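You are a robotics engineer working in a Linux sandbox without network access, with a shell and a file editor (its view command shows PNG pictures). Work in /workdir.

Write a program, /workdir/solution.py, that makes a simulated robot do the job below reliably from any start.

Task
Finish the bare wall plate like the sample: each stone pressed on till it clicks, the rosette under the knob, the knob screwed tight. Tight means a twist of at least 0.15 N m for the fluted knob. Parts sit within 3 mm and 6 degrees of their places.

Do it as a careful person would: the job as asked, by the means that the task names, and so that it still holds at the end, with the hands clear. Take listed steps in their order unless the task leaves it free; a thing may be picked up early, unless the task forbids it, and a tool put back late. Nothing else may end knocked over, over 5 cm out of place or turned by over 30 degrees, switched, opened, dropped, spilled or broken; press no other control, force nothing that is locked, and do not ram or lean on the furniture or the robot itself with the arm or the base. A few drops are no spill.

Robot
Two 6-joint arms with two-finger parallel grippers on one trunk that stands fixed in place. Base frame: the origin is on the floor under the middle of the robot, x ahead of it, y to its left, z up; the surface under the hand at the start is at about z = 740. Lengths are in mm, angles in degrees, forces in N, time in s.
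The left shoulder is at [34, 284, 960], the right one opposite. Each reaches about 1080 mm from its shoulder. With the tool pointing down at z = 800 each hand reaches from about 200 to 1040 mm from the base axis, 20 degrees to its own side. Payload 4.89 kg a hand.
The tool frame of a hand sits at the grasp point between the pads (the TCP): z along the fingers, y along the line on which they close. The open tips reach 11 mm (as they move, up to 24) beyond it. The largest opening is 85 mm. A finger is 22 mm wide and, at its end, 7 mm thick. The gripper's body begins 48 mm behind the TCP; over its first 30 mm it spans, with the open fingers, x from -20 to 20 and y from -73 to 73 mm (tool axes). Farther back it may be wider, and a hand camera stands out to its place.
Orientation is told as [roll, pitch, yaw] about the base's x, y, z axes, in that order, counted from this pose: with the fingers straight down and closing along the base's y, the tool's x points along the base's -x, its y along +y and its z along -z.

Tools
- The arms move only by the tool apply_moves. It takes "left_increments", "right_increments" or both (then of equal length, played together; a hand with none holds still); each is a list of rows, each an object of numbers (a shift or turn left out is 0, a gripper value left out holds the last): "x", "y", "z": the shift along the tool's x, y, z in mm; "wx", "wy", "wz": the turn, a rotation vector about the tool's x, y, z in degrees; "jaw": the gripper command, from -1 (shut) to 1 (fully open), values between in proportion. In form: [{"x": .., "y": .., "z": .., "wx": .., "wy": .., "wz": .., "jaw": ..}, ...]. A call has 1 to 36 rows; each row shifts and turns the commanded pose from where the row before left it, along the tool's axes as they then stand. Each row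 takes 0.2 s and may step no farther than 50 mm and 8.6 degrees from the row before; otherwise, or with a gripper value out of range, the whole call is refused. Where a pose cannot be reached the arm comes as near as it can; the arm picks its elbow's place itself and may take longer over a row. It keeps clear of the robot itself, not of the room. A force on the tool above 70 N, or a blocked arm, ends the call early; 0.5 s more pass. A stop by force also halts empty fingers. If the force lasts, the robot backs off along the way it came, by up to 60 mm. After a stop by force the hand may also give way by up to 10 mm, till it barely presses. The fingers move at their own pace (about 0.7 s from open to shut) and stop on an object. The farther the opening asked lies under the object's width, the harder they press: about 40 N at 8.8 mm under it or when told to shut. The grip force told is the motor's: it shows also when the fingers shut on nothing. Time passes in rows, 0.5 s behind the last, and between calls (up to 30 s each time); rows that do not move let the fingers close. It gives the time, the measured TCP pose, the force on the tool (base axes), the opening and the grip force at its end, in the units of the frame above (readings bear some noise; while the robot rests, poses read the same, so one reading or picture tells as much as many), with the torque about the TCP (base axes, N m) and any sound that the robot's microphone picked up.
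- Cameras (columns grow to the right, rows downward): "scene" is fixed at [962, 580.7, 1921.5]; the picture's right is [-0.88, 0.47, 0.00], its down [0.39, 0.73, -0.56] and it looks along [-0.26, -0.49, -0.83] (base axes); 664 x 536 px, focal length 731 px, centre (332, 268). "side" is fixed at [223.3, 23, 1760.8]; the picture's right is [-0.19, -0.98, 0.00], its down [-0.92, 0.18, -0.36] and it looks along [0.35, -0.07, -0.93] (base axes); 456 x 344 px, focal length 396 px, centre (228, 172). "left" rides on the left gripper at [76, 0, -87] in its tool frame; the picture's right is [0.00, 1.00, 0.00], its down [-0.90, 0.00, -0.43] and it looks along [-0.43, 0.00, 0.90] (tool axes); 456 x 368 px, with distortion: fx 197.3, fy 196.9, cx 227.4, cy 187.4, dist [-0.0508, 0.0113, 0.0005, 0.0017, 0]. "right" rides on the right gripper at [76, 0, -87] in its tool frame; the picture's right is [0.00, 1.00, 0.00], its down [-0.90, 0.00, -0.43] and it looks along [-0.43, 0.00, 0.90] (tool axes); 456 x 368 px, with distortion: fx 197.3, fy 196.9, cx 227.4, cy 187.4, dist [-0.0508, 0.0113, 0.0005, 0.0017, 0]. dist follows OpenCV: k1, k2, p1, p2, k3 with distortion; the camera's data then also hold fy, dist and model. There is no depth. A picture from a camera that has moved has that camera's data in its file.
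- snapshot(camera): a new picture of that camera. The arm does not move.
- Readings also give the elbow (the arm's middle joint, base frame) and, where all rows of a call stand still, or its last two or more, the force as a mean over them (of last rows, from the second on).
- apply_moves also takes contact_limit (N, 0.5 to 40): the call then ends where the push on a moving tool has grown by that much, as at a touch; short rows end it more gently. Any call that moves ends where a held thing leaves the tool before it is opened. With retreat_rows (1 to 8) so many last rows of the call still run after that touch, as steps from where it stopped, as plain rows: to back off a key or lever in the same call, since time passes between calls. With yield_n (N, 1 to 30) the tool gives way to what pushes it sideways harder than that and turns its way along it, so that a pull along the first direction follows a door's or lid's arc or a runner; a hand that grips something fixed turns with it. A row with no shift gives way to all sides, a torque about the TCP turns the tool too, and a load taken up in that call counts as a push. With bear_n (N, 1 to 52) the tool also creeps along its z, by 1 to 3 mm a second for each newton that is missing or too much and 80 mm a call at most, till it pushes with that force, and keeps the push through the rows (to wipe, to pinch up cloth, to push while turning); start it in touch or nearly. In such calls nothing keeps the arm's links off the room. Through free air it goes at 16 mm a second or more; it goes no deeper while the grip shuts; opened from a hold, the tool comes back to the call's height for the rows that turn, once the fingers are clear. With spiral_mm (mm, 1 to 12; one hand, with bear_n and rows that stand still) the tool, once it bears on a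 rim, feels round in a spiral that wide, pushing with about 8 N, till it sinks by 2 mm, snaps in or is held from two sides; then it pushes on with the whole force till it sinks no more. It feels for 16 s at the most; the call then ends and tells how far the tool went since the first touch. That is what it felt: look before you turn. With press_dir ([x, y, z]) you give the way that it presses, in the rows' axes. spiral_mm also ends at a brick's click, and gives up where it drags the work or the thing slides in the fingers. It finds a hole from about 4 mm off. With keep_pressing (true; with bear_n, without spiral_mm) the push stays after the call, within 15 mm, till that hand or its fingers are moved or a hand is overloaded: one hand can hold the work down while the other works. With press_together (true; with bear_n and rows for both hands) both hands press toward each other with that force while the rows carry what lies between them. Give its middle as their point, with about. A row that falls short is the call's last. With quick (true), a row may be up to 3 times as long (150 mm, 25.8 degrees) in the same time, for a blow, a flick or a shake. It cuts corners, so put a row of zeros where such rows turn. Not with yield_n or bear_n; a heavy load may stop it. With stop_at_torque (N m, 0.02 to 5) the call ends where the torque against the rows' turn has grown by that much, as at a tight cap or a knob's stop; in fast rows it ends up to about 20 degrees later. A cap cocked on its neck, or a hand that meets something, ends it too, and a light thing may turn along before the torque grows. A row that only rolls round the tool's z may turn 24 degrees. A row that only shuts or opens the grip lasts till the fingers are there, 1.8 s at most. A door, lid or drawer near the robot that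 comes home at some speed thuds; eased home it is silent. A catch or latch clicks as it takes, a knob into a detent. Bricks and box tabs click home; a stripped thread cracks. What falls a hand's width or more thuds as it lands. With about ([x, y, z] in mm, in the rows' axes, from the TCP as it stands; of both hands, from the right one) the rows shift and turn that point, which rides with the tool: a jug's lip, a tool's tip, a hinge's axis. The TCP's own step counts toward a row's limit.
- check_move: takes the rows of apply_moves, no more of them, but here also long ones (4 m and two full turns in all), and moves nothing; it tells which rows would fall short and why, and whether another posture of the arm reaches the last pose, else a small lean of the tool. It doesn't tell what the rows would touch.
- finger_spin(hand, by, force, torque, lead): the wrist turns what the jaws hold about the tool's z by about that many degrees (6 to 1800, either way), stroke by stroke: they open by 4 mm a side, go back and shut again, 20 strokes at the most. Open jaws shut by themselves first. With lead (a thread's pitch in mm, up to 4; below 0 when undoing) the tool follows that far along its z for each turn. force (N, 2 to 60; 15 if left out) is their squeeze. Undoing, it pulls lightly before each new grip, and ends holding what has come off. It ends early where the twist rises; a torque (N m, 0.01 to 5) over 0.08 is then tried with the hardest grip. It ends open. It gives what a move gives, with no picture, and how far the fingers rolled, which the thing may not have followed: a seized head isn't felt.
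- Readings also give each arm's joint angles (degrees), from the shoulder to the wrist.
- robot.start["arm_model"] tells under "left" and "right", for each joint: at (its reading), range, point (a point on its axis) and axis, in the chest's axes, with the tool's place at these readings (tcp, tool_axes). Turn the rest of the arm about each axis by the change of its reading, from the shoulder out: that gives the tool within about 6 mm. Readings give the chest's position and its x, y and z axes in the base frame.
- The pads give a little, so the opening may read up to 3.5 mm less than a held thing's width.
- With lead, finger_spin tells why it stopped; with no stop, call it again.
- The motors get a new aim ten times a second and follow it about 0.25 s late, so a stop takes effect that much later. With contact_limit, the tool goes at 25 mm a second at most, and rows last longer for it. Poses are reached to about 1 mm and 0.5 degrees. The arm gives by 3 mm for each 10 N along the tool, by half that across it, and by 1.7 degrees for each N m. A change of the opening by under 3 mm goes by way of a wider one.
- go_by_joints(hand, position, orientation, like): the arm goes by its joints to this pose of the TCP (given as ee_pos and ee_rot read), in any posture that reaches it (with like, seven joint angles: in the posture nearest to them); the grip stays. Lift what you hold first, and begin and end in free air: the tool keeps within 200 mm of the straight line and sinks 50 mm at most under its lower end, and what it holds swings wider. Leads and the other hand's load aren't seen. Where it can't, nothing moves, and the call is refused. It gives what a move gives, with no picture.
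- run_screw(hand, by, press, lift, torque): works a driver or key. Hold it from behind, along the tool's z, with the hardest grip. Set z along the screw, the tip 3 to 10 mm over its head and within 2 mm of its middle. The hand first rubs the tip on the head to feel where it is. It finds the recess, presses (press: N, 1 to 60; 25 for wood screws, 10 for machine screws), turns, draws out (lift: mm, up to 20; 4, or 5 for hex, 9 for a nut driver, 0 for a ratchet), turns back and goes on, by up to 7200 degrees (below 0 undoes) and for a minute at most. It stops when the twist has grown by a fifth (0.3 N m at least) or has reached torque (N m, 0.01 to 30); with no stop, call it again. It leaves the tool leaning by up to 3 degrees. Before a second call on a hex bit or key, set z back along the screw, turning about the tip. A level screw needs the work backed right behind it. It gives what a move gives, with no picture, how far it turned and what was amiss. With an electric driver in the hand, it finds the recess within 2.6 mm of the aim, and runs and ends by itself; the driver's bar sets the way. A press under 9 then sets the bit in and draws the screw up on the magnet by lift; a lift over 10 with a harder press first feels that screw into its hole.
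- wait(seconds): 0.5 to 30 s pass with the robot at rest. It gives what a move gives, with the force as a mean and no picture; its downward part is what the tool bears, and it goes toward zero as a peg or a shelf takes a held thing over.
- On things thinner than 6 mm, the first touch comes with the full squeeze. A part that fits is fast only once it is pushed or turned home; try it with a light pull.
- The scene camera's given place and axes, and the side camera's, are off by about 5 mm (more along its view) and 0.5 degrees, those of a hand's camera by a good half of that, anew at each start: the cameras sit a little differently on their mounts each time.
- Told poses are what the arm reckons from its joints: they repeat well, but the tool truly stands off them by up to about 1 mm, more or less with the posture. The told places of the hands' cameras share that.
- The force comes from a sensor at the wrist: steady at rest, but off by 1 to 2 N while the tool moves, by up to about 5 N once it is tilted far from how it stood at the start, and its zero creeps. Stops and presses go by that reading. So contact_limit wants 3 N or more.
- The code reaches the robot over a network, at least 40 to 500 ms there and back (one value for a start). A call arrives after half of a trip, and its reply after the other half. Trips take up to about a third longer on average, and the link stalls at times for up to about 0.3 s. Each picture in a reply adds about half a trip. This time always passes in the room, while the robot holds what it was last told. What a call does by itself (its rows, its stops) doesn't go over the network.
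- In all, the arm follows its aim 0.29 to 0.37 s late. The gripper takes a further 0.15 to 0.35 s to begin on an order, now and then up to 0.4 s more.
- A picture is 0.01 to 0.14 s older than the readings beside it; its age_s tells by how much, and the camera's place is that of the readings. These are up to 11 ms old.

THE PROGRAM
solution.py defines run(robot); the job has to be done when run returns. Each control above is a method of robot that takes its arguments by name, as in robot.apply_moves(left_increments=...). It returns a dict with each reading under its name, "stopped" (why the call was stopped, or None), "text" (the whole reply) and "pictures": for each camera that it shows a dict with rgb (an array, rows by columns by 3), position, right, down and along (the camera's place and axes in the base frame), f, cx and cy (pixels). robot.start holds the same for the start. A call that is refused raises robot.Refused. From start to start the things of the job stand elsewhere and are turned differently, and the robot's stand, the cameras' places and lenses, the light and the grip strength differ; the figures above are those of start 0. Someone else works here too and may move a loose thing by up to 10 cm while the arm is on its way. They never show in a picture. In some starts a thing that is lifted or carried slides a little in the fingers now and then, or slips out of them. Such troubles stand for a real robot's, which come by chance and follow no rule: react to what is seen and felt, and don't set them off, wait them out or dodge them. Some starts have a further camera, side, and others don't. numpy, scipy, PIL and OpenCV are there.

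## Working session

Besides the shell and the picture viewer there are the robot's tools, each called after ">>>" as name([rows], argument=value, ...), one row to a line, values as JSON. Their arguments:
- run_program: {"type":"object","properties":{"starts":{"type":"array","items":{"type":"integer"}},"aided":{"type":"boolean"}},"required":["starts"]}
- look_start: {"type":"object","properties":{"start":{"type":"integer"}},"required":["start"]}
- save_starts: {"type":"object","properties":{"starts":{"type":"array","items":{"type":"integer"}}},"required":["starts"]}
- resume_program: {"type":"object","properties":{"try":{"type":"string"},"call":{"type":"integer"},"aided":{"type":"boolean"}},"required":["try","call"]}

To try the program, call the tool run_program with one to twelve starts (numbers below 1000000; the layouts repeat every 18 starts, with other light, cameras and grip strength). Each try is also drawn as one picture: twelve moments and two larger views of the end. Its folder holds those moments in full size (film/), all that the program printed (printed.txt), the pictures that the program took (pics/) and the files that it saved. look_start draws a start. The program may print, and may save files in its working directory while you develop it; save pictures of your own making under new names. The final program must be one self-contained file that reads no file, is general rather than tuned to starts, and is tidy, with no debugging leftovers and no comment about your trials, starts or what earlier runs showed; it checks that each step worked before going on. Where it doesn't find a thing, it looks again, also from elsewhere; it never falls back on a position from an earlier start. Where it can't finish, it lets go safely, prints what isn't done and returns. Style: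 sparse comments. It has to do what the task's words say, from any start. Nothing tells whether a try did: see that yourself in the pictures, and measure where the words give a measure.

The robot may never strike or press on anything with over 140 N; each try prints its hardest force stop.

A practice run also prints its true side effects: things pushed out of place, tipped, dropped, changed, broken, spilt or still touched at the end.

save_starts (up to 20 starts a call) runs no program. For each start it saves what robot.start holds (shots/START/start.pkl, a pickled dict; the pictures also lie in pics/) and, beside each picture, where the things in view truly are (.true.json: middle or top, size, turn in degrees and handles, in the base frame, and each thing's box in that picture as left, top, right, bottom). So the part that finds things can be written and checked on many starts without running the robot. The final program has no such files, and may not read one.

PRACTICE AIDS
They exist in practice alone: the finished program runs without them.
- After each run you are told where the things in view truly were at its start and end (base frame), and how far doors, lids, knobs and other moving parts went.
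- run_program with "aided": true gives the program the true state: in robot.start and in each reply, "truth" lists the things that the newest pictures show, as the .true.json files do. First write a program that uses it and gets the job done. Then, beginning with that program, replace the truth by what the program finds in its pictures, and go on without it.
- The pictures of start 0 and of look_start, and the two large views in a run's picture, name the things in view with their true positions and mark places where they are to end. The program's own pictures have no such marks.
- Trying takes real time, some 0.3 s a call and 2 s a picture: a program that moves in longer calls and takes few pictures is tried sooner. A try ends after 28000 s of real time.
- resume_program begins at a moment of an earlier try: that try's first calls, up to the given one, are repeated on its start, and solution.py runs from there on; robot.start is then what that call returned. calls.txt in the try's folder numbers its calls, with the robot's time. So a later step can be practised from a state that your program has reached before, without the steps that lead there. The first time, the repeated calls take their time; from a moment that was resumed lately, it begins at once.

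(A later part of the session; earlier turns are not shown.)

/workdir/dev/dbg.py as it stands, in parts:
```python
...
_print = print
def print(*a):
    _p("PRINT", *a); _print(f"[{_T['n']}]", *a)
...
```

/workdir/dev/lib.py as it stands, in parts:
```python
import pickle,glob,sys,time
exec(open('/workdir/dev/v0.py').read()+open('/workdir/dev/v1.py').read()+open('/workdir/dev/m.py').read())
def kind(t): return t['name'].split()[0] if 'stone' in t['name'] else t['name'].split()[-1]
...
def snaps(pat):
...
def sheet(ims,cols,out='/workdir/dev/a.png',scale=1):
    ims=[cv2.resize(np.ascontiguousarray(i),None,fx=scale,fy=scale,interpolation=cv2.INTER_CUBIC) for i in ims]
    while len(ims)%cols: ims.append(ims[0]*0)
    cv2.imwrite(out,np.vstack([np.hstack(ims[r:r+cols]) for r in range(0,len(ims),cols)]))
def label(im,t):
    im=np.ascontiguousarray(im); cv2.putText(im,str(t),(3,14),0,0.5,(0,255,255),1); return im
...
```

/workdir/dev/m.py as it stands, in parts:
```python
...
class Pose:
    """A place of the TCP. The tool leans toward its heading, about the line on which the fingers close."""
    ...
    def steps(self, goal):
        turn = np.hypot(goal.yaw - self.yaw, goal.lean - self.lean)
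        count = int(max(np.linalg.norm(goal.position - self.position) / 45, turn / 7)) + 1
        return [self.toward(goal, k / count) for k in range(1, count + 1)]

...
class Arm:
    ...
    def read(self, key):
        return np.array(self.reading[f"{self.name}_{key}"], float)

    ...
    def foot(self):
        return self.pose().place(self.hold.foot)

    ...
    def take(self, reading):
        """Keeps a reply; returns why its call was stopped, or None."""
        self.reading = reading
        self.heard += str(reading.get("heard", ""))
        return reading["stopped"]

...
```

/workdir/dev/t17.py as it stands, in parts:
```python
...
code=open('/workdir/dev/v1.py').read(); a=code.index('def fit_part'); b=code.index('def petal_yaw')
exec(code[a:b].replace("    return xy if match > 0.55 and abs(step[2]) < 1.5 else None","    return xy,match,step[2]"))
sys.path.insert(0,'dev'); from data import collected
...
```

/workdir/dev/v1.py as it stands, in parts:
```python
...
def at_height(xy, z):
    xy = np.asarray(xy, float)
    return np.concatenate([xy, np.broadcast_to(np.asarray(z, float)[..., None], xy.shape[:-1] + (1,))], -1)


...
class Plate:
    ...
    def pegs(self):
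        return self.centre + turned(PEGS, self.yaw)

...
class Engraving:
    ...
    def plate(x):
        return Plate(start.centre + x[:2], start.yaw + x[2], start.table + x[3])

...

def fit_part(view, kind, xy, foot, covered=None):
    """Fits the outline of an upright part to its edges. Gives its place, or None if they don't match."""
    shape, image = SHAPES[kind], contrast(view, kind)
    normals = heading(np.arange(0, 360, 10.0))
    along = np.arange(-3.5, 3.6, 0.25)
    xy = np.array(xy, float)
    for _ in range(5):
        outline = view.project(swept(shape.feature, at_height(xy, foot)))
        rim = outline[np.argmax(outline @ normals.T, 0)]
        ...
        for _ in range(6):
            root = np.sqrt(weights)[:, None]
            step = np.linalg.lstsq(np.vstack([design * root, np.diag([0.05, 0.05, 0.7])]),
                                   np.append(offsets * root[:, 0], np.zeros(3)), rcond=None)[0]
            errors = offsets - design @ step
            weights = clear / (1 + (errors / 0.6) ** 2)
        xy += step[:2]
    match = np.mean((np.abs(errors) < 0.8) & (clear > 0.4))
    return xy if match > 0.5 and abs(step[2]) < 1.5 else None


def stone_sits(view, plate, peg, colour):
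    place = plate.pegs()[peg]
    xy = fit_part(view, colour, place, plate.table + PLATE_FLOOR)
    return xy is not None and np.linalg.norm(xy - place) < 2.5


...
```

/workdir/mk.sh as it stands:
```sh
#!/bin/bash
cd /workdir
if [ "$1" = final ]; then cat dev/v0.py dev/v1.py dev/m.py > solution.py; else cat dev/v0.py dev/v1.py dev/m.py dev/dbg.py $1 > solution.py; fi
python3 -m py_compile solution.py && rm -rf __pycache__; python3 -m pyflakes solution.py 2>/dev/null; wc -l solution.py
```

```bash
cd /workdir; L() { awk -v a=$2 -v b=$3 '{ if ($1 ~ /^[0-9]+$/) n=$1; if (n>=a && n<=b) print }' runs/$1/log.txt | cut -c1-${4:-200}; }; declare -f L > dev/L.sh; echo ==15; L 013_start15 228 262 | grep -v "views_round/travel"; echo ==16; L 013_start16 517 533
```

```text
==15
228 362.9 l pick/close_on/grip [444.9, 94.4, 763.9] [0.0, 0.4, -2.9] F [0.6, 0.5, 0.0] Tz 0.0 w 24.3 31.4  
229 364.1 l pick/lift/rise [444.6, 94.8, 813.3] [0.0, 0.5, -2.9] F [1.2, 1.0, -1.3] Tz -0.01 w 24.3 31.9  
230 367.2 l set_stone/_aim2/travel [762.6, 51.4, 812.7] [0.2, 0.0, -86.5] F [0.4, 0.2, -0.9] Tz 0.0 w 24.3 31.7  
231 368.8 l set_stone/_aim2 [656.6, -5.4, 812.5] [0.3, -0.1, -86.4] F [0.6, 1.1, -0.4] Tz 0.01 w 55.5 0.0  
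PRINT Setback: TEST drop of red v=30.
232 370.4 l recover/travel [656.5, -5.4, 842.6] [-0.1, 0.3, -86.5] F [0.7, 1.1, -1.3] Tz -0.01 w 85.2 0.2  
233 snap left recover pic 61 [('red', [723.0, 9.0, 756.0], 180)]
234 373.9 l inspect/view_plate/travel [684.9, 49.0, 823.8] [-0.1, 0.1, -0.1] F [0.2, 0.8, -0.9] Tz 0.0 w 85.2 0.2  
235 snap left inspect/view_plate pic 62 [('red', [723.0, 9.0, 756.0], 180)]
   PLATE 5 moved [-0.2, -0.25, -0.01, 2.65] err [0.19, -0.33, 0.03]
237 snap left inspect/views_round pic 63 [('red', [723.0, 9.0, 756.0], 180)]
239 snap left inspect/views_round pic 64 [('red', [723.0, 9.0, 756.0], 180)]
241 snap left inspect/views_round pic 65 [('red', [723.0, 9.0, 756.0], 180)]
243 snap left inspect/views_round pic 66 [('red', [723.0, 9.0, 756.0], 180)]
   STANCE <genexpr> 4 blue [726.19, 9.17, 761.39] tilt 130 match 0.81 ([703.0, -9.0, 756.0], 0)
   STANCE <genexpr> 4 red [724.19, 7.67, 756.98] tilt 170 match 0.69 ([723.0, 9.0, 756.0], 180)
245 snap left inspect/find_stray/views_round pic 67 [('red', [723.0, 9.0, 756.0], 180)]
247 snap left inspect/find_stray/views_round pic 68 [('red', [723.0, 9.0, 756.0], 180)]
249 snap left inspect/find_stray/views_round pic 69 [('red', [723.0, 9.0, 756.0], 180)]
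251 snap left inspect/find_stray/views_round pic 70 [('red', [723.0, 9.0, 756.0], 180)]
   STANCE <genexpr> 4 blue [726.19, 9.17, 758.74] tilt 150 match 0.83 ([703.0, -9.0, 756.0], 0)
   STANCE <genexpr> 4 red [724.19, 8.17, 756.98] tilt 170 match 0.77 ([723.0, 9.0, 756.0], 180)
252 407.8 l use/park/travel [431.7, 520.0, 962.1] [-0.2, 0.1, -0.3] F [0.3, 0.5, -1.0] Tz 0.0 w 85.2 0.0  
253 411.3 r put_right/close_on/travel [719.5, 9.5, 811.3] [-0.5, -34.9, -7.2] F [-1.9, 0.0, -0.6] Tz -0.08 w 32.4 0.1  
254 413.5 r inspect/put_right/close_on [719.9, 9.7, 775.5] [0.5, -34.9, -7.4] F [-1.4, 1.0, -0.7] Tz -0.16 w 32.4 0.1  
255 415.0 r put_right/close_on/grip [719.8, 9.7, 775.6] [0.5, -34.9, -7.4] F [-1.2, 0.8, -0.4] Tz -0.17 w 24.9 31.6  
256 417.6 r inspect/put_right/is_fast [720.2, 9.9, 782.2] [-0.3, -35.0, -6.9] F [-1.4, 0.7, -1.8] Tz -0.14 w 24.9 32.2  
257 418.5 r put_right/lift/rise [720.2, 9.6, 814.8] [0.2, -35.2, -7.2] F [-1.3, 0.4, -1.2] Tz -0.13 w 24.9 31.3  
258 420.2 r _sd2/set_down/travel [608.4, -149.9, 813.3] [-0.3, -34.9, 3.4] F [-0.7, 0.5, -1.4] Tz -0.14 w 24.9 31.3  
259 423.1 r put_right/_sd2/set_down [608.3, -150.1, 768.5] [0.5, -35.1, 3.4] F [-0.7, 1.3, 0.4] Tz -0.2 w 24.9 32.1 STOP 2 (right hand): the force on the tool changed by as much as was asked; the comm
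260 424.6 r set_down/let_go/grip [608.2, -150.1, 768.5] [0.5, -35.1, 3.4] F [-1.3, 0.9, -0.2] Tz -0.17 w 42.9 0.1  
261 425.5 r set_down/let_go/rise [608.5, -150.1, 811.4] [-0.4, -35.0, 3.4] F [-1.2, 0.6, -1.5] Tz -0.16 w 42.9 0.0  
PRINT Setback: a blue part lay on the plate.
262 427.1 r recover/travel [608.0, -150.6, 841.5] [0.2, -34.9, 3.6] F [-0.4, 1.0, -0.8] Tz -0.17 w 84.9 0.1  
==16
517 snap right next_stone/loose/survey pic 158 [('blue', [550.0, -37.0, 750.0], 138)]
518 1061.5 r use/park/travel [431.1, -520.0, 957.8] [0.5, -0.7, 0.4] F [0.7, 0.1, -0.2] Tz -0.01 w 85.1 0.0  
519 1063.2 l loose/survey/travel [450.4, 430.4, 959.5] [0.4, 0.3, 0.3] F [0.3, 0.2, -0.4] Tz -0.01 w 85.1 0.0  
520 snap left next_stone/loose/survey pic 159 [('blue', [550.0, -37.0, 750.0], 138)]
521 1066.1 l loose/survey/travel [679.3, 448.9, 960.4] [0.0, -24.7, 0.0] F [-0.2, -1.6, 1.2] Tz 0.08 w 85.1 0.0  
522 snap left next_stone/loose/survey pic 160 [('blue', [550.0, -37.0, 750.0], 138)]
523 1069.7 l loose/survey/travel [698.7, 40.2, 960.9] [0.1, -25.3, -0.3] F [1.0, -1.2, 0.5] Tz 0.07 w 85.1 0.0  
524 snap left next_stone/loose/survey pic 161 [('blue', [550.0, -37.0, 750.0], 138)]
525 1072.6 l loose/survey/travel [430.2, 59.5, 960.3] [-0.4, -0.3, 0.2] F [1.1, 0.6, -0.1] Tz 0.0 w 85.1 0.0  
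526 snap left next_stone/loose/survey pic 162 [('blue', [550.0, -37.0, 750.0], 138)]
527 1076.4 l use/park/travel [430.7, 520.2, 961.0] [0.2, 0.1, 0.1] F [0.7, -0.5, -0.2] Tz 0.0 w 85.1 0.0  
528 1078.1 r loose/survey/travel [450.8, -430.7, 959.6] [-0.7, 0.4, -0.1] F [0.7, -0.5, 0.1] Tz -0.02 w 85.1 0.1  
529 snap right next_stone/loose/survey pic 163 [('blue', [550.0, -37.0, 750.0], 138)]
530 1081.9 r pick/sight/travel [549.1, -40.8, 815.6] [0.1, 0.2, -0.1] F [0.6, -0.5, 0.1] Tz -0.01 w 50.4 0.1  
531 snap right fetch/pick/sight pic 164 [('blue', [550.0, -37.0, 750.0], 138)]
   STANCE sight 1 blue [548.48, -34.69, 748.58] tilt 180 match 0.3 ([550.0, -37.0, 750.0], 138)
PRINT Setback: the blue part is no longer where it was seen.
532 1084.5 r recover/travel [550.0, -41.1, 845.1] [0.3, 0.1, -0.1] F [0.3, -0.2, -0.3] Tz -0.01 w 85.1 0.0  
533 snap right recover pic 165 [('blue', [550.0, -37.0, 750.0], 138)]
```

```bash
cd /workdir; . dev/L.sh 2>/dev/null || L() { awk -v a=$2 -v b=$3 '{ if ($1 ~ /^[0-9]+$/) n=$1; if (n>=a && n<=b) print }' runs/$1/log.txt | cut -c1-${4:-200}; }; echo ==1; L 013_start1 124 134 | grep -v "views_round/travel"; L 013_start1 326 347 | grep -v "views_round/travel"
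```

```text
==1
124 snap right inspect/find_stray/views_round pic 36 [('red', [840.0, -100.0, 760.0], 23)]
126 snap right inspect/find_stray/views_round pic 37 [('red', [840.0, -100.0, 760.0], 23)]
128 snap right inspect/find_stray/views_round pic 38 [('red', [840.0, -100.0, 760.0], 23)]
   STANCE <genexpr> 4 blue [831.69, -111.87, 751.58] tilt 180 match -0.94 ([829.0, -204.0, 749.0], 0)
   STANCE <genexpr> 4 green [831.69, -111.87, 751.58] tilt 180 match -0.93 ([794.0, -45.0, 756.0], 0)
   STANCE <genexpr> 4 red [841.19, -100.37, 759.58] tilt 0 match 0.76 ([840.0, -100.0, 760.0], 23)
129 209.6 r put_right/close_on/travel [841.8, -100.8, 810.7] [0.0, -0.2, 22.0] F [-0.3, -0.2, -0.4] Tz 0.01 w 36.3 0.0  
130 211.9 r inspect/put_right/close_on [841.0, -100.9, 773.7] [0.4, 0.2, 22.5] F [0.1, 0.0, 0.8] Tz 0.01 w 36.3 0.1  
131 213.8 r put_right/close_on/grip [841.3, -101.7, 773.9] [0.2, 0.1, 22.6] F [0.5, -3.1, 0.6] Tz 0.05 w 27.3 22.7  
132 215.7 r inspect/put_right/is_fast [841.1, -101.1, 776.0] [0.0, 0.1, 22.5] F [0.9, -1.3, -0.4] Tz -0.01 w 27.3 22.5 STOP 6 (right hand): the force on the tool changed by as much as was asked; the c
133 217.3 r put_right/let_go/grip [841.8, -100.1, 776.1] [0.0, 0.1, 22.5] F [0.6, 0.5, 0.4] Tz 0.0 w 34.9 0.0  
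134 218.4 r put_right/let_go/rise [841.1, -100.0, 810.5] [0.0, 0.0, 22.5] F [0.2, -0.3, -0.2] Tz -0.04 w 34.9 0.2  
PRINT Setback: a red part is stuck on the plate.
326 snap left inspect/find_stray/views_round pic 88 [('rosette', [738.0, -33.0, 761.0], 25)]
328 snap left inspect/find_stray/views_round pic 89 [('rosette', [738.0, -33.0, 761.0], 25)]
   STANCE <genexpr> 4 rosette [738.31, -32.68, 762.17] tilt 30 match 0.87 ([738.0, -33.0, 761.0], 25)
329 557.9 l put_right/close_on/travel [738.3, -35.0, 808.0] [-0.2, 14.9, -93.5] F [-0.5, -0.1, -0.3] Tz -0.01 w 56.1 0.1  
330 560.0 l inspect/put_right/close_on [737.5, -34.7, 777.3] [-0.2, 14.9, -94.0] F [-0.1, 0.2, 0.1] Tz 0.03 w 56.1 0.0  
331 562.5 l put_right/close_on/grip [737.6, -34.6, 777.5] [-0.1, 14.9, -94.0] F [-0.3, 0.0, -0.1] Tz 0.02 w 43.3 22.5  
332 565.2 l inspect/put_right/is_fast [737.6, -34.3, 783.8] [-0.1, 14.9, -94.0] F [-0.3, -0.5, -1.2] Tz -0.02 w 43.3 22.3  
333 566.2 l put_right/lift/rise [737.7, -34.3, 812.5] [0.1, 15.2, -93.9] F [-0.1, -0.2, -1.3] Tz -0.02 w 43.3 23.3  
334 568.5 l _sd2/set_down/travel [714.6, -68.4, 810.3] [0.2, 24.3, -54.1] F [-0.2, 0.2, -1.2] Tz 0.02 w 43.3 23.1  
335 569.6 l _sd2/set_down/travel [713.5, -68.9, 809.9] [0.2, 24.3, -53.1] F [-0.6, 0.0, -1.3] Tz -0.03 w 43.3 22.7  
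336 570.7 l _sd2/set_down/travel [710.8, -69.1, 809.9] [0.2, 24.3, -52.0] F [-0.9, 0.2, -1.0] Tz -0.02 w 43.3 23.1  
PRINT Setback: the left hand did not get where it was sent.
337 571.8 l _sd2/set_down/travel [709.4, -69.6, 809.5] [0.2, 24.3, -50.9] F [-0.9, 0.3, -1.2] Tz -0.02 w 43.3 22.6  
338 572.8 l _sd2/set_down/travel [708.2, -69.9, 809.0] [0.0, 24.7, -49.5] F [-0.8, 0.3, -1.3] Tz -0.01 w 43.3 23.4  
339 573.9 l _sd2/set_down/travel [706.3, -70.2, 809.5] [0.0, 24.7, -48.3] F [-0.7, 0.0, -1.5] Tz -0.02 w 43.3 22.7  
PRINT Setback: the left hand did not get where it was sent.
340 575.0 l _sd2/set_down/travel [705.2, -70.6, 808.7] [0.0, 24.7, -47.2] F [-1.2, 0.8, -1.5] Tz -0.04 w 43.3 22.6  
341 576.2 l _sd2/set_down/travel [703.1, -70.9, 808.2] [0.0, 24.8, -45.8] F [-0.6, 0.2, -1.3] Tz -0.02 w 43.3 22.4  
342 577.3 l _sd2/set_down/travel [702.1, -71.5, 808.0] [-0.1, 25.1, -44.9] F [-0.7, 0.0, -1.8] Tz -0.04 w 43.3 22.9  
PRINT Setback: the left hand did not get where it was sent.
343 578.4 l _sd2/set_down/travel [700.2, -72.1, 807.8] [0.2, 25.3, -43.6] F [-0.7, 0.2, -1.6] Tz -0.02 w 43.3 22.4  
344 579.4 l _sd2/set_down/travel [699.7, -72.6, 807.5] [0.1, 25.2, -42.3] F [-0.5, 0.3, -1.3] Tz -0.01 w 43.3 22.9  
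345 580.8 l _sd2/set_down/travel [697.8, -73.2, 808.2] [0.1, 25.4, -40.8] F [-0.5, 0.7, -1.0] Tz 0.02 w 43.3 22.5  
PRINT Setback: the left hand did not get where it was sent.
346 583.1 l inspect/view_plate/travel [833.9, 1.7, 824.4] [-0.1, 0.3, -0.3] F [0.1, -0.6, -0.8] Tz 0.01 w 85.3 0.1  
PRINT Setback: the rosette part left the fingers.
347 584.1 l recover/travel [833.8, 2.0, 854.2] [0.3, -0.1, -0.3] F [0.3, -0.2, -0.2] Tz 0.01 w 85.3 0.0  
```

```bash
cd /workdir; L() { awk -v a=$2 -v b=$3 '{ if ($1 ~ /^[0-9]+$/) n=$1; if (n>=a && n<=b) print }' runs/$1/log.txt | cut -c1-${4:-200}; }; declare -f L > dev/L.sh; echo ==17; L 013_start17 272 275;  L 013_start17 369 371; echo ==12; L 013_start12 470 478; L 013_start12 252 261 | grep -v "views_round"; echo ==6; L 013_start6 570 576;  echo; grep -h "put_right/close_on/grip\|_sd2/set_down \|close_on/travel.*xx" runs/013_start*/log.txt | cut -c1-125 | awk '{$2="";print}' | sed 's/F \[.*w / w /; s/put_right//' | head -90
```

```text
==17
272 438.3 l set_stone/let_go/grip [724.0, 69.6, 771.8] [-0.2, 0.3, -42.9] F [0.0, 0.1, 0.4] Tz 0.0 w 26.7 0.2  
273 439.2 l set_stone/let_go/rise [724.4, 70.0, 810.1] [-0.2, 0.2, -42.9] F [0.2, 0.5, -0.1] Tz -0.01 w 26.7 0.1  
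274 440.9 l set_stone/view_plate/travel [771.8, 25.5, 809.7] [0.2, 0.3, -42.9] F [0.1, 0.3, 0.0] Tz 0.01 w 60.0 0.1  
275 snap left set_stone/view_plate pic 76 
   PLATE 5 moved [-0.43, 0.43, 0.12, 1.71] err [-1.22, -0.43, -0.3]
PRINT Setback: the blue stone was not seen on its peg.
369 598.2 l set_stone/let_go/rise [733.7, -47.5, 810.5] [-0.3, -0.5, 47.4] F [0.0, 0.2, -0.8] Tz 0.01 w 27.5 0.0  
370 599.9 l set_stone/view_plate/travel [777.5, 0.5, 810.0] [0.3, -0.5, 47.3] F [0.5, 0.2, -0.1] Tz 0.0 w 60.3 0.0  
371 snap left set_stone/view_plate pic 105 
   PLATE 5 moved [-0.23, -0.03, -0.11, 3.94] err [-0.74, -0.89, -0.52]
PRINT Setback: the blue stone was not seen on its peg.
==12
470 snap right pick/sight/views_round pic 143 
471 867.0 r sight/views_round/travel [820.0, -146.5, 814.9] [-0.2, -24.9, -0.1] F [1.0, -0.1, 0.5] Tz 0.0 w 85.2 0.0  
472 snap right pick/sight/views_round pic 144 
   STANCE sight 4 knob [830.34, -146.27, 754.75] tilt 0 match 0.8 ([829.0, -146.0, 755.0], 0)
473 870.1 r pick/close_on/travel [830.3, -146.5, 810.5] [0.1, -0.2, -2.7] F [0.7, 0.4, -0.2] Tz -0.02 w 36.4 0.1  
474 872.7 r fetch/pick/close_on [829.5, -146.3, 771.6] [0.1, -0.1, -3.2] F [0.3, 1.0, 0.4] Tz -0.01 w 36.4 0.1  
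475 874.4 r pick/close_on/grip [829.9, -146.3, 771.9] [-0.1, 0.2, -3.2] F [0.5, 0.2, 0.0] Tz 0.0 w 24.0 31.6  
476 875.7 r pick/lift/rise [829.5, -146.4, 818.6] [-0.1, 0.2, -3.2] F [-0.2, 0.7, -1.3] Tz 0.0 w 24.0 31.4  
477 878.0 r aim/view_plate/travel [783.5, 98.1, 819.8] [0.3, 0.2, -0.2] F [0.8, 0.3, -1.7] Tz -0.01 w 24.0 32.0  
478 snap right _aim2/aim/view_plate pic 145 
   PLATE 5 moved [0.25, 0.41, 0.29, 1.37] err [1.11, -0.42, 0.76]
   FIT aim knob moved None err None dz 0.65 ([783.0, 98.0, 802.0], 111.0, 1)
PRINT Setback: the knob part does not sit well in the fingers.
   STANCE <genexpr> 4 blue [658.85, 58.57, 757.25] tilt 90 match 0.57 ([658.0, 59.0, 757.0], 90)
260 470.3 l put_right/close_on/travel [663.5, 63.5, 813.3] [-0.3, -35.2, -131.0] F [0.2, -1.0, 1.0] Tz -0.11 w 33.6 0.0  
261 472.9 l inspect/put_right/close_on [664.5, 64.9, 782.3] [-0.2, -34.8, -131.1] F [-1.5, 0.9, 1.4] Tz -0.05 w 33.2 0.1 STOP 1 (left hand): the force on the tool changed by as much as was asked; the 
PRINT Setback: the fingers did not get hold of the blue part.
==6
570 snap left inspect/find_stray/views_round pic 176 [('rosette', [772.0, -18.0, 761.0], 25)]
   STANCE <genexpr> 4 rosette [772.49, -17.33, 762.11] tilt 30 match 0.66 ([772.0, -18.0, 761.0], 25)
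571 1130.1 l put_right/close_on/travel [772.3, -16.9, 805.8] [-0.2, 0.0, -91.5] F [0.2, -0.7, 0.8] Tz 0.0 w 56.0 0.0  
572 1132.3 l inspect/put_right/close_on [772.8, -17.9, 774.9] [-0.2, 0.0, -91.4] F [0.2, -0.7, 0.8] Tz -0.01 w 56.0 0.0  
573 1134.9 l put_right/close_on/grip [773.1, -18.0, 775.5] [0.1, -0.2, -91.6] F [0.7, -3.2, 2.1] Tz -0.05 w 44.1 43.3  
574 1136.5 l inspect/put_right/is_fast [773.1, -18.1, 775.5] [0.0, -0.1, -91.6] F [1.0, -1.9, 0.5] Tz -0.03 w 44.1 43.7 STOP 4 (left hand): the force on the tool changed by as much as was asked; the c
575 1138.2 l put_right/let_go/grip [772.9, -17.2, 775.3] [0.0, -0.1, -91.6] F [0.3, -0.6, 0.5] Tz -0.01 w 50.7 0.0  
576 1139.4 l put_right/let_go/rise [772.8, -17.2, 808.0] [0.1, -0.2, -91.6] F [0.4, -0.4, -0.1] Tz 0.0 w 50.7 0.0  
PRINT Setback: a rosette part is stuck on the plate.

131  r /close_on/grip [841.3, -101.7, 773.9] [0.2, 0.1, 22.6]  w 27.3 22.7
157  r /close_on/grip [841.7, -101.0, 774.7] [0.1, 0.1, 22.5]  w 27.3 22.6
161  r /_sd2/set_down [674.9, -164.3, 766.6] [0.0, 0.1, -0.2]  w 27.3 22.7 STOP 2 (
331  l /close_on/grip [737.6, -34.6, 777.5] [-0.1, 14.9, -94.0]  w 43.3 22.5
369  l /close_on/grip [715.6, -56.2, 778.7] [0.1, 14.9, 33.7]  w 43.7 23.0
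373  l /_sd2/set_down [662.4, -149.8, 766.0] [-0.2, 14.8, 1.5]  w 43.7 22.4 STOP 2 (
140  r /close_on/grip [637.8, -31.0, 771.3] [-0.1, 0.2, -36.0]  w 24.9 36.5
144  r /_sd2/set_down [540.8, 60.3, 764.2] [0.2, 0.0, -0.1]  w 24.9 36.8 STOP 2 (rig
204  l /close_on/grip [603.2, -3.5, 776.7] [0.1, -0.2, 52.5]  w 27.3 37.0
232  r /close_on/grip [632.7, -9.2, 773.7] [0.3, 44.9, -43.7]  w 26.1 37.1
236  r /_sd2/set_down [541.5, 75.0, 765.6] [0.1, -34.9, 0.0]  w 26.1 37.4 STOP 2 (rig
313  l /close_on/grip [724.2, 9.7, 773.4] [0.5, 45.3, -110.9]  w 19.1 36.4
317  l /_sd2/set_down [556.2, 90.6, 765.9] [0.0, -35.0, -3.0]  w 19.1 37.0 STOP 2 (l
393  r /close_on/grip [630.3, -51.5, 774.2] [-0.1, -35.1, 93.6]  w 19.7 36.5
397  r /_sd2/set_down [526.1, -0.5, 764.5] [-0.1, 44.8, -2.1]  w 19.7 37.1 STOP 2 (
424  r /close_on/grip [504.1, -5.7, 766.6] [0.0, -35.0, -7.3]  w 19.1 37.0
427  r /_sd2/set_down [527.3, -0.4, 764.6] [-0.3, 44.6, -1.8]  w 19.1 37.2 STOP 2 (
502  r /close_on/grip [641.8, -107.3, 774.1] [-0.2, 30.0, 88.0]  w 43.5 36.5
506  r /_sd2/set_down [559.5, -209.6, 766.5] [0.4, 29.9, 0.7]  w 43.5 35.8 STOP 2 (
575  r /close_on/grip [721.4, 1.8, 781.2] [0.1, -14.9, -7.4]  w 24.1 36.4
579  r /_sd2/set_down [687.9, 135.1, 773.9] [0.0, -15.2, -3.4]  w 24.1 36.6 STOP 2 (r
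606  r /close_on/grip [702.5, 134.1, 767.4] [-0.2, -34.9, 10.8]  w 24.4 36.9
609  r /_sd2/set_down [701.9, 124.9, 764.8] [0.1, 45.2, -41.0]  w 24.4 37.0 STOP 2
213  l /close_on/grip [729.4, 127.9, 773.7] [-0.1, 0.0, 66.5]  w 19.6 31.1
217  l /_sd2/set_down [581.0, 194.8, 765.7] [0.6, 44.9, -0.8]  w 19.6 32.0 STOP 2 (
285  l /close_on/grip [672.7, 54.5, 778.2] [0.2, 45.0, 18.7]  w 20.0 32.2
289  l /_sd2/set_down [555.4, 0.2, 766.2] [0.0, -35.1, -1.9]  w 19.6 32.1 STOP 2 (lef
350  l /close_on/grip [722.0, 85.8, 775.6] [-0.1, -35.2, 14.0]  w 19.6 31.2
354  l /_sd2/set_down [638.5, -74.8, 768.6] [-0.3, -35.2, -2.8]  w 19.6 31.2 STOP 2 (
428  l /close_on/grip [813.9, 75.4, 775.8] [-0.1, -0.4, -84.5]  w 44.4 31.6
432  l /_sd2/set_down [714.1, -104.7, 764.6] [-0.1, -29.1, -0.9]  w 43.2 29.2 STOP 2
480  r recover/_sd2/set_down [689.8, -89.9, 771.8] [-0.1, -0.2, -2.4]  w 24.0 31.7 STOP 2 (righ
208  r /close_on/grip [763.5, -96.8, 774.3] [0.1, 30.2, -54.8]  w 24.9 22.2
212  r /_sd2/set_down [665.7, -164.8, 767.3] [0.3, 30.2, 0.6]  w 24.9 21.3 STOP 2 (r
259  l /close_on/grip [686.9, -9.7, 776.4] [-0.3, 14.7, -4.6]  w 24.4 21.9
263  l /_sd2/set_down [587.1, -14.4, 769.1] [0.1, 15.0, -2.1]  w 24.4 22.4 STOP 2 (
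323  l /close_on/grip [713.5, -74.0, 777.8] [0.2, 0.0, -17.3]  w 24.1 21.8
327  l /_sd2/set_down [594.0, -15.4, 765.3] [-0.1, 39.8, -2.0]  w 24.1 22.3 STOP 2
436  l /close_on/grip [767.0, -30.4, 773.2] [0.1, 0.0, -12.6]  w 43.1 21.5
440  l /_sd2/set_down [653.6, -165.5, 764.5] [-0.2, -29.9, 0.9]  w 43.1 21.5 STOP 2 (
512  r /close_on/grip [767.2, -51.4, 775.4] [0.2, 14.9, 17.6]  w 24.4 21.5
516  r /_sd2/set_down [670.0, -164.8, 767.4] [-0.2, 44.8, 0.4]  w 24.1 21.3 STOP 2
543  r /close_on/grip [649.1, -166.6, 768.9] [0.1, -35.2, 3.0]  w 24.1 22.1
546  r /_sd2/set_down [675.4, -165.2, 765.3] [0.2, 45.1, 0.8]  w 23.5 21.8 STOP 2 (
142  r /close_on/grip [549.8, 72.1, 773.8] [-0.2, -35.1, -15.4]  w 19.5 31.8
146  r /_sd2/set_down [441.7, 0.3, 766.7] [-0.1, -34.9, 2.3]  w 19.5 31.8 STOP 2 (ri
255  r /close_on/grip [719.8, 9.7, 775.6] [0.5, -34.9, -7.4]  w 24.9 31.6
259  r /_sd2/set_down [608.3, -150.1, 768.5] [0.5, -35.1, 3.4]  w 24.9 32.1 STOP 2 (r
305  r /close_on/grip [596.2, 104.0, 774.5] [0.2, -35.1, -36.3]  w 19.5 31.7
309  r /_sd2/set_down [526.5, 193.1, 764.0] [-0.1, 44.9, -6.2]  w 19.5 31.6 STOP 2 (
372  r /close_on/grip [705.6, 85.4, 775.5] [-0.2, -35.0, 119.0]  w 19.5 31.7
376  r /_sd2/set_down [569.9, 219.4, 764.0] [0.0, 45.0, -22.7]  w 19.5 32.0 STOP 2 (r
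685  r /close_on/grip [567.2, 90.5, 772.5] [0.5, 45.1, 75.3]  w 19.5 31.7
689  r /_sd2/set_down [449.7, 134.6, 765.3] [-0.5, -35.0, 1.6]  w 19.5 32.1 STOP 2
126  l /close_on/grip [729.2, 83.4, 775.9] [0.1, -34.8, 3.4]  w 20.3 31.9
130  l /_sd2/set_down [727.1, -103.3, 764.7] [0.0, 45.2, -119.4]  w 20.3 31.8 STOP 2
250  r /close_on/grip [710.5, 9.5, 773.9] [-0.2, 15.1, 103.0]  w 26.9 32.1
254  r /_sd2/set_down [580.3, -60.7, 764.6] [0.1, 44.6, -2.1]  w 26.9 32.2 STOP 2 (
282  l /close_on/grip [567.1, -54.5, 768.8] [-0.4, -34.9, -22.9]  w 24.3 31.7
285  l /_sd2/set_down [585.8, -59.3, 764.4] [0.0, 45.0, 1.8]  w 24.3 31.4 STOP 2 (lef
360  l /close_on/grip [724.3, 187.7, 775.2] [0.0, 44.7, -118.7]  w 24.0 32.1
364  l /_sd2/set_down [562.7, 254.5, 767.8] [0.1, 44.9, -3.2]  w 24.0 32.2 STOP 2 (le
411  r /close_on/grip [715.2, 86.4, 773.4] [0.0, -0.2, 37.5]  w 22.7 31.5
415  r /_sd2/set_down [580.7, -60.8, 764.7] [0.2, 45.0, -2.0]  w 22.7 31.7 STOP 2 (r
475  l /close_on/grip [615.0, 37.8, 778.6] [0.2, 30.3, 35.2]  w 20.3 32.3
479  l /_sd2/set_down [481.7, 46.0, 765.9] [0.2, -35.3, -3.3]  w 20.0 31.6 STOP 2 (le
127  r /close_on/grip [760.3, 66.9, 771.7] [0.2, 0.1, 4.8]  w 20.0 35.9
131  r /_sd2/set_down [660.1, 165.5, 764.4] [0.0, 0.0, -0.8]  w 20.0 35.9 STOP 2 (right
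179  l /close_on/grip [822.5, -48.0, 774.3] [0.0, -35.3, -11.6]  w 20.0 36.0
183  l /_sd2/set_down [667.7, -150.9, 767.3] [0.2, -35.1, 2.1]  w 20.0 36.0 STOP 2 (l
336  l /close_on/grip [718.5, -24.0, 773.9] [-0.1, 30.2, 55.1]  w 19.1 35.7
340  l /_sd2/set_down [586.3, -44.3, 765.7] [0.1, -35.3, -3.4]  w 19.1 35.8 STOP 2 (
160  l /close_on/grip [718.6, 57.3, 772.2] [0.1, 0.1, 1.2]  w 19.6 43.7
164  l /_sd2/set_down [600.7, 135.0, 765.2] [0.1, -0.1, 2.2]  w 19.6 44.2 STOP 2 (left
211  l /close_on/grip [661.6, -4.5, 773.1] [0.1, 45.2, 14.6]  w 18.1 43.7
215  l /_sd2/set_down [540.3, -59.9, 766.1] [-0.3, -35.1, 1.1]  w 18.1 43.9 STOP 2
258  l /close_on/grip [559.4, -69.0, 766.3] [-0.1, 44.9, -83.9]  w 19.9 43.8
261  l /_sd2/set_down [540.4, -60.4, 766.1] [0.0, -35.4, 0.9]  w 19.9 43.5 STOP 2 (
321  l /close_on/grip [791.1, 17.1, 772.3] [0.0, 0.0, -69.2]  w 19.9 43.8
325  l /_sd2/set_down [630.1, 164.7, 765.3] [0.0, -0.2, -1.5]  w 19.9 43.6 STOP 2 (le
370  l /close_on/grip [694.3, 44.4, 773.2] [0.1, 0.4, -40.3]  w 24.9 43.8
374  l /_sd2/set_down [570.1, 89.9, 766.2] [0.2, -0.3, -3.2]  w 24.9 43.5 STOP 2 (le
435  r /close_on/grip [651.2, -14.1, 775.1] [-0.1, 30.3, 4.8]  w 19.2 43.4
439  r /_sd2/set_down [565.9, -59.7, 768.1] [-0.1, 44.8, -1.4]  w 19.2 44.1 STOP 2
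466  r /close_on/grip [546.5, -59.0, 767.3] [0.1, -35.1, -4.3]  w 19.2 44.3
469  r /_sd2/set_down [572.0, -60.5, 764.8] [0.0, 45.1, -1.5]  w 19.2 44.2 STOP 2 (r
573  l /close_on/grip [773.1, -18.0, 775.5] [0.1, -0.2, -91.6]  w 44.1 43.3
600  l /close_on/grip [768.7, -20.6, 777.2] [0.2, -35.2, 28.4]  w 44.5 43.1
604  l /_sd2/set_down [663.1, -180.6, 764.0] [-0.2, -8.9, 0.1]  w 44.5 43.8 STOP 2 (
674  r /close_on/grip [778.1, -40.9, 776.3] [-0.1, 0.2, -12.1]  w 23.6 44.0
```

```bash
cd /workdir; cat > dev/x_chk.py <<'E'


def run(robot):
    r = robot.wait(seconds=0.5)
    _print({k: v for k, v in r.items() if k.startswith("left")})
    arm = Arm(robot, "left"); arm.take(r)
    p = arm.pose()
    for goal in (Pose(p.position + [-100, -80, 0], 0, p.lean), Pose(p.position + [-100, -80, 0], p.yaw, p.lean), Pose(p.position, 0, p.lean), Pose(p.position, p.yaw, 0), Pose(p.position, p.yaw, -45)):
        rows, last = [], p
        for pose in last.steps(goal):
            turn = Rotation.from_matrix(last.axes.T @ pose.axes).as_rotvec(degrees=True)
            values = np.append(last.axes.T @ (pose.position - last.position), turn)
            rows.append(dict(zip(("x", "y", "z", "wx", "wy", "wz"), values.tolist()))); last = pose
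        _print(goal.position, goal.yaw, goal.lean, robot.check_move(left_increments=rows)["text"][:500])
E
./mk.sh dev/x_chk.py; grep -n "^33[3-6] " runs/013_start1/calls.txt
```

```text
1554 solution.py
333:333 566.2 s apply_moves
334:334 568.5 s apply_moves
335:335 569.6 s apply_moves
336:336 570.7 s apply_moves
```

>>> resume_program(try="013_start1", call=334)

```text
start 1: the program ran to its end; ended at 571 s after 6 calls; force stops 0; side effects: jewel rosette is still touched; picture: runs/014_start1/film.png
truly, at the start (base frame, mm): bare wall plate middle [795.0, 0.0, 753.0], turned -90.0 degrees; enamel rosette middle [581.0, 57.0, 745.0], turned 116.0 degrees; fluted knob middle [632.0, -59.0, 755.0], turned -22.0 degrees; green stone middle [619.0, 176.0, 749.0], turned 92.0 degrees; green stone middle [963.0, -55.0, 749.0], turned -178.0 degrees; green stone middle [719.0, 259.0, 749.0], turned 63.0 degrees; green stone middle [636.0, -346.0, 749.0], turned 119.0 degrees; red stone middle [848.0, 371.0, 749.0], turned -23.0 degrees; blue stone middle [970.0, 249.0, 749.0], turned -38.0 degrees; red stone middle [958.0, -201.0, 749.0], turned 116.0 degrees; blue stone middle [817.0, 281.0, 749.0], turned -76.0 degrees; red stone middle [968.0, -8.0, 749.0], turned 48.0 degrees; blue stone middle [829.0, -204.0, 749.0], turned -46.0 degrees; red stone middle [747.0, -319.0, 749.0], turned 132.0 degrees; blue stone middle [952.0, -297.0, 749.0], turned 170.0 degrees
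truly, at the end (base frame, mm): bare wall plate middle [793.0, 2.0, 753.0], turned -90.0 degrees; enamel rosette middle [712.0, -65.0, 795.0], turned 106.0 degrees; fluted knob middle [632.0, -59.0, 755.0], turned -22.0 degrees; green stone middle [794.0, -43.0, 756.0], turned 87.0 degrees; green stone middle [838.0, 2.0, 756.0], turned -179.0 degrees; green stone middle [793.0, 47.0, 756.0], turned 65.0 degrees; green stone middle [748.0, 1.0, 756.0], turned 121.0 degrees; red stone middle [793.0, 85.0, 756.0], turned -110.0 degrees; blue stone middle [852.0, 60.0, 756.0], turned 7.0 degrees; red stone middle [794.0, -81.0, 756.0], turned -150.0 degrees; blue stone middle [734.0, 60.0, 756.0], turned -117.0 degrees; red stone middle [876.0, 2.0, 756.0], turned 44.0 degrees; blue stone middle [735.0, -57.0, 756.0], turned -4.0 degrees; red stone middle [710.0, 1.0, 756.0], turned 121.0 degrees; blue stone middle [852.0, -57.0, 756.0], turned 125.0 degrees
{'left_ee_pos': [714.7, -68.5, 810.6], 'left_ee_rot': [0.2, 24.3, -54.1], 'left_wrist_force': [-0.4, 0.4, -1.2], 'left_mean force': [-0.25, 0.38, -1.21], 'left_torque': [-0.06, -0.06, 0.0], 'left_gripper_width': 43.3, 'left_gripper_force': 23.2, 'left_joint angles': [30.2, 81.2, 0.0, 2.3, 61.2, 99.8, -22.1], 'left_elbow': [419.1, 203.0, 1025.1]}
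[ 614.7 -148.5  810.6] 0 -24.3 every row is in reach
[ 614.7 -148.5  810.6] -54.1 -24.3 every row is in reach
[714.7 -68.5 810.6] 0 -24.3 left hand would fall short: row 2 (row 2: joint 3 at its end (1 is at the shoulder); short by 2.0 mm and 7.0 degrees; another posture of the arm reaches the last pose)
[714.7 -68.5 810.6] -54.1 0 every row is in reach
[714.7 -68.5 810.6] -54.1 -45 left hand would fall short: row 1, 2, 3 (row 1: joint 3 at its end (1 is at the shoulder); short by 1.0 mm and 7.0 degrees; no clear posture reaches the last pose from here)
```

```bash
cd /workdir; cat > dev/t26.py <<'E'
exec(open('/workdir/dev/lib.py').read())
ims=[]
for run,idx in (('013_start17',(76,105)),('013_start12',(145,)),('013_start16',(164,)),('013_start15',(61,)),('013_start1',(88,))):
    for d in snaps(run):
        if d['i'] in idx: ims.append(label(d['view'].rgb[...,::-1],f"{run} {d['i']}"))
sheet(ims,3,scale=1.3)
E
python3 dev/t26.py
```

```text
(no output)
```

View /workdir/dev/a.png

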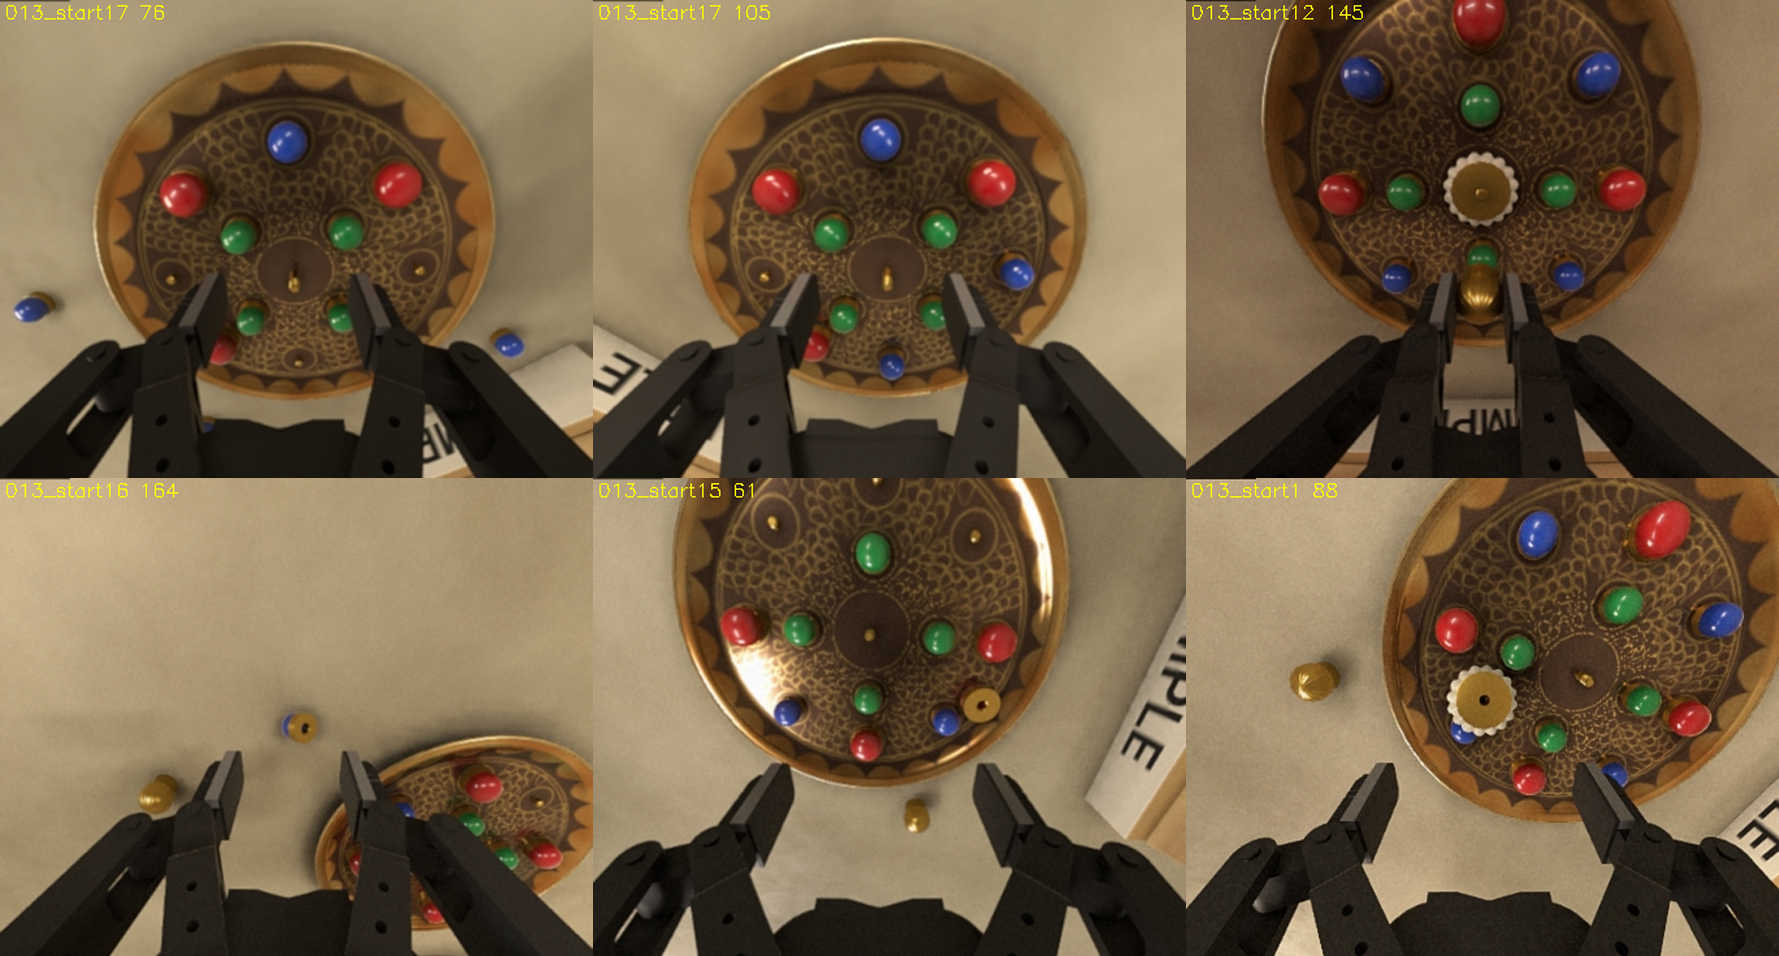

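```bash
cd /workdir; cat > dev/t27.py <<'E'
exec(open('/workdir/dev/lib.py').read())
import inspect,collections
src=open('/workdir/dev/v1.py').read(); src=src[src.index('def fit_part('):src.index('def stone_sits(')]
exec(src.replace('def fit_part','def fit2').replace('return xy if match > 0.5 and abs(step[2]) < 1.5 else None','return xy,match,step[2]'))
R=collections.defaultdict(list)
for run in sys.argv[1:]:
  prev={}
  for d in snaps(run):
    if d['who'][-2:]==['set_stone','view_plate']:
        new=[p for p in d['stones'] if p not in prev]; plate=Plate(**d['plate'])
        for p in new:
            t=min(d['truth'],key=lambda t:np.linalg.norm(np.array(t['centre'])-at_height(plate.pegs()[p],756)))
            r=fit2(d['view'],d['stones'][p],plate.pegs()[p],plate.table+7)
            if r is None: print(d['run'],d['i'],'None'); continue
            R['sit',d['stones'][p]].append((np.linalg.norm(r[0]-plate.pegs()[p]),r[1],r[2]))
            if R['sit',d['stones'][p]][-1][0]>2.2 or r[1]<0.55 or abs(r[2])>1.3: print(d['run'],d['i'],d['stones'][p],(r[0]-plate.pegs()[p]).round(1),(r[0]-t['centre'][:2]).round(1),np.round(r[1:],2))
    if d['who'][-2:]==['aim','view_plate']:
        a=d['arm']; f=a.foot(); k=a.hold.kind; r=fit2(d['view'],k,f[:2],f[2])
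        if r is None: print(d['run'],d['i'],'None'); continue
        R['hand',k].append((np.linalg.norm(r[0]-f[:2]),r[1],r[2]))
        if k=='knob' or r[1]<0.55 or abs(r[2])>1.3: print('hand',d['run'],d['i'],k,(r[0]-f[:2]).round(1),np.round(r[1:],2))
    prev=d['stones']
for k,r in sorted(R.items()): print(k,len(r),np.percentile(r,[0,10,50,90,100],axis=0).round(2).T.tolist())
E
python3 dev/t27.py '013_start*'
```

```text
hand 013_start1 114 knob [-0.   0.4] [0.69 0.4 ]
hand 013_start10 198 knob [-0.5  0.3] [0.75 0.11]
013_start12 116 blue [0.3 0. ] [-0.1 -1.7] [0.89 1.43]
hand 013_start12 145 knob [-0.3 -0.6] [ 0.5  -0.02]
hand 013_start12 157 knob [-0.4 -0.4] [0.81 0.14]
013_start14 83 blue [-0.1 -0.1] [ 0.6 -0.4] [0.81 1.37]
hand 013_start14 174 knob [ 0.  -0.6] [ 0.61 -0.02]
013_start15 96 blue [0.1 0.1] [ 0.8 -0.3] [0.89 1.43]
013_start17 76 blue [-0.4 -0.1] [-0.4 -1.2] [0.94 1.54]
013_start17 105 blue [0.4 0.3] [-0.9 -0.8] [1.   1.54]
hand 013_start17 124 knob [-0.3 -0. ] [0.64 0.08]
013_start6 88 green [1.6 1.8] [0.5 0.2] [1.   0.15]
hand 013_start6 222 knob [-0.2 -0.2] [0.75 0.2 ]
('hand', 'blue') 30 [[0.1, 0.25, 0.54, 0.81, 1.36], [0.75, 0.8, 0.92, 1.0, 1.0], [-0.3, -0.22, -0.01, 0.27, 0.41]]
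('hand', 'green') 32 [[0.06, 0.21, 0.52, 0.71, 1.07], [0.67, 0.78, 0.89, 1.0, 1.0], [-0.7, -0.39, -0.09, 0.13, 0.26]]
('hand', 'knob') 7 [[0.24, 0.27, 0.55, 0.62, 0.63], [0.5, 0.57, 0.69, 0.77, 0.81], [-0.02, -0.02, 0.11, 0.28, 0.4]]
('hand', 'red') 31 [[0.05, 0.18, 0.53, 1.0, 2.26], [0.75, 0.83, 0.92, 0.97, 1.0], [-0.34, -0.16, -0.02, 0.18, 0.39]]
('hand', 'rosette') 7 [[0.31, 0.43, 0.59, 1.34, 1.54], [1.0, 1.0, 1.0, 1.0, 1.0], [-0.26, -0.14, 0.09, 0.24, 0.26]]
('sit', 'blue') 30 [[0.1, 0.16, 0.54, 0.96, 1.87], [0.78, 0.89, 0.97, 1.0, 1.0], [0.26, 0.27, 0.71, 1.43, 1.54]]
('sit', 'green') 32 [[0.23, 0.34, 0.63, 0.9, 2.37], [0.69, 0.78, 0.89, 1.0, 1.0], [0.07, 0.17, 0.45, 0.84, 1.14]]
('sit', 'red') 31 [[0.14, 0.23, 0.41, 0.8, 1.47], [0.64, 0.83, 0.89, 0.97, 1.0], [-0.27, -0.13, 0.27, 0.73, 1.23]]
```

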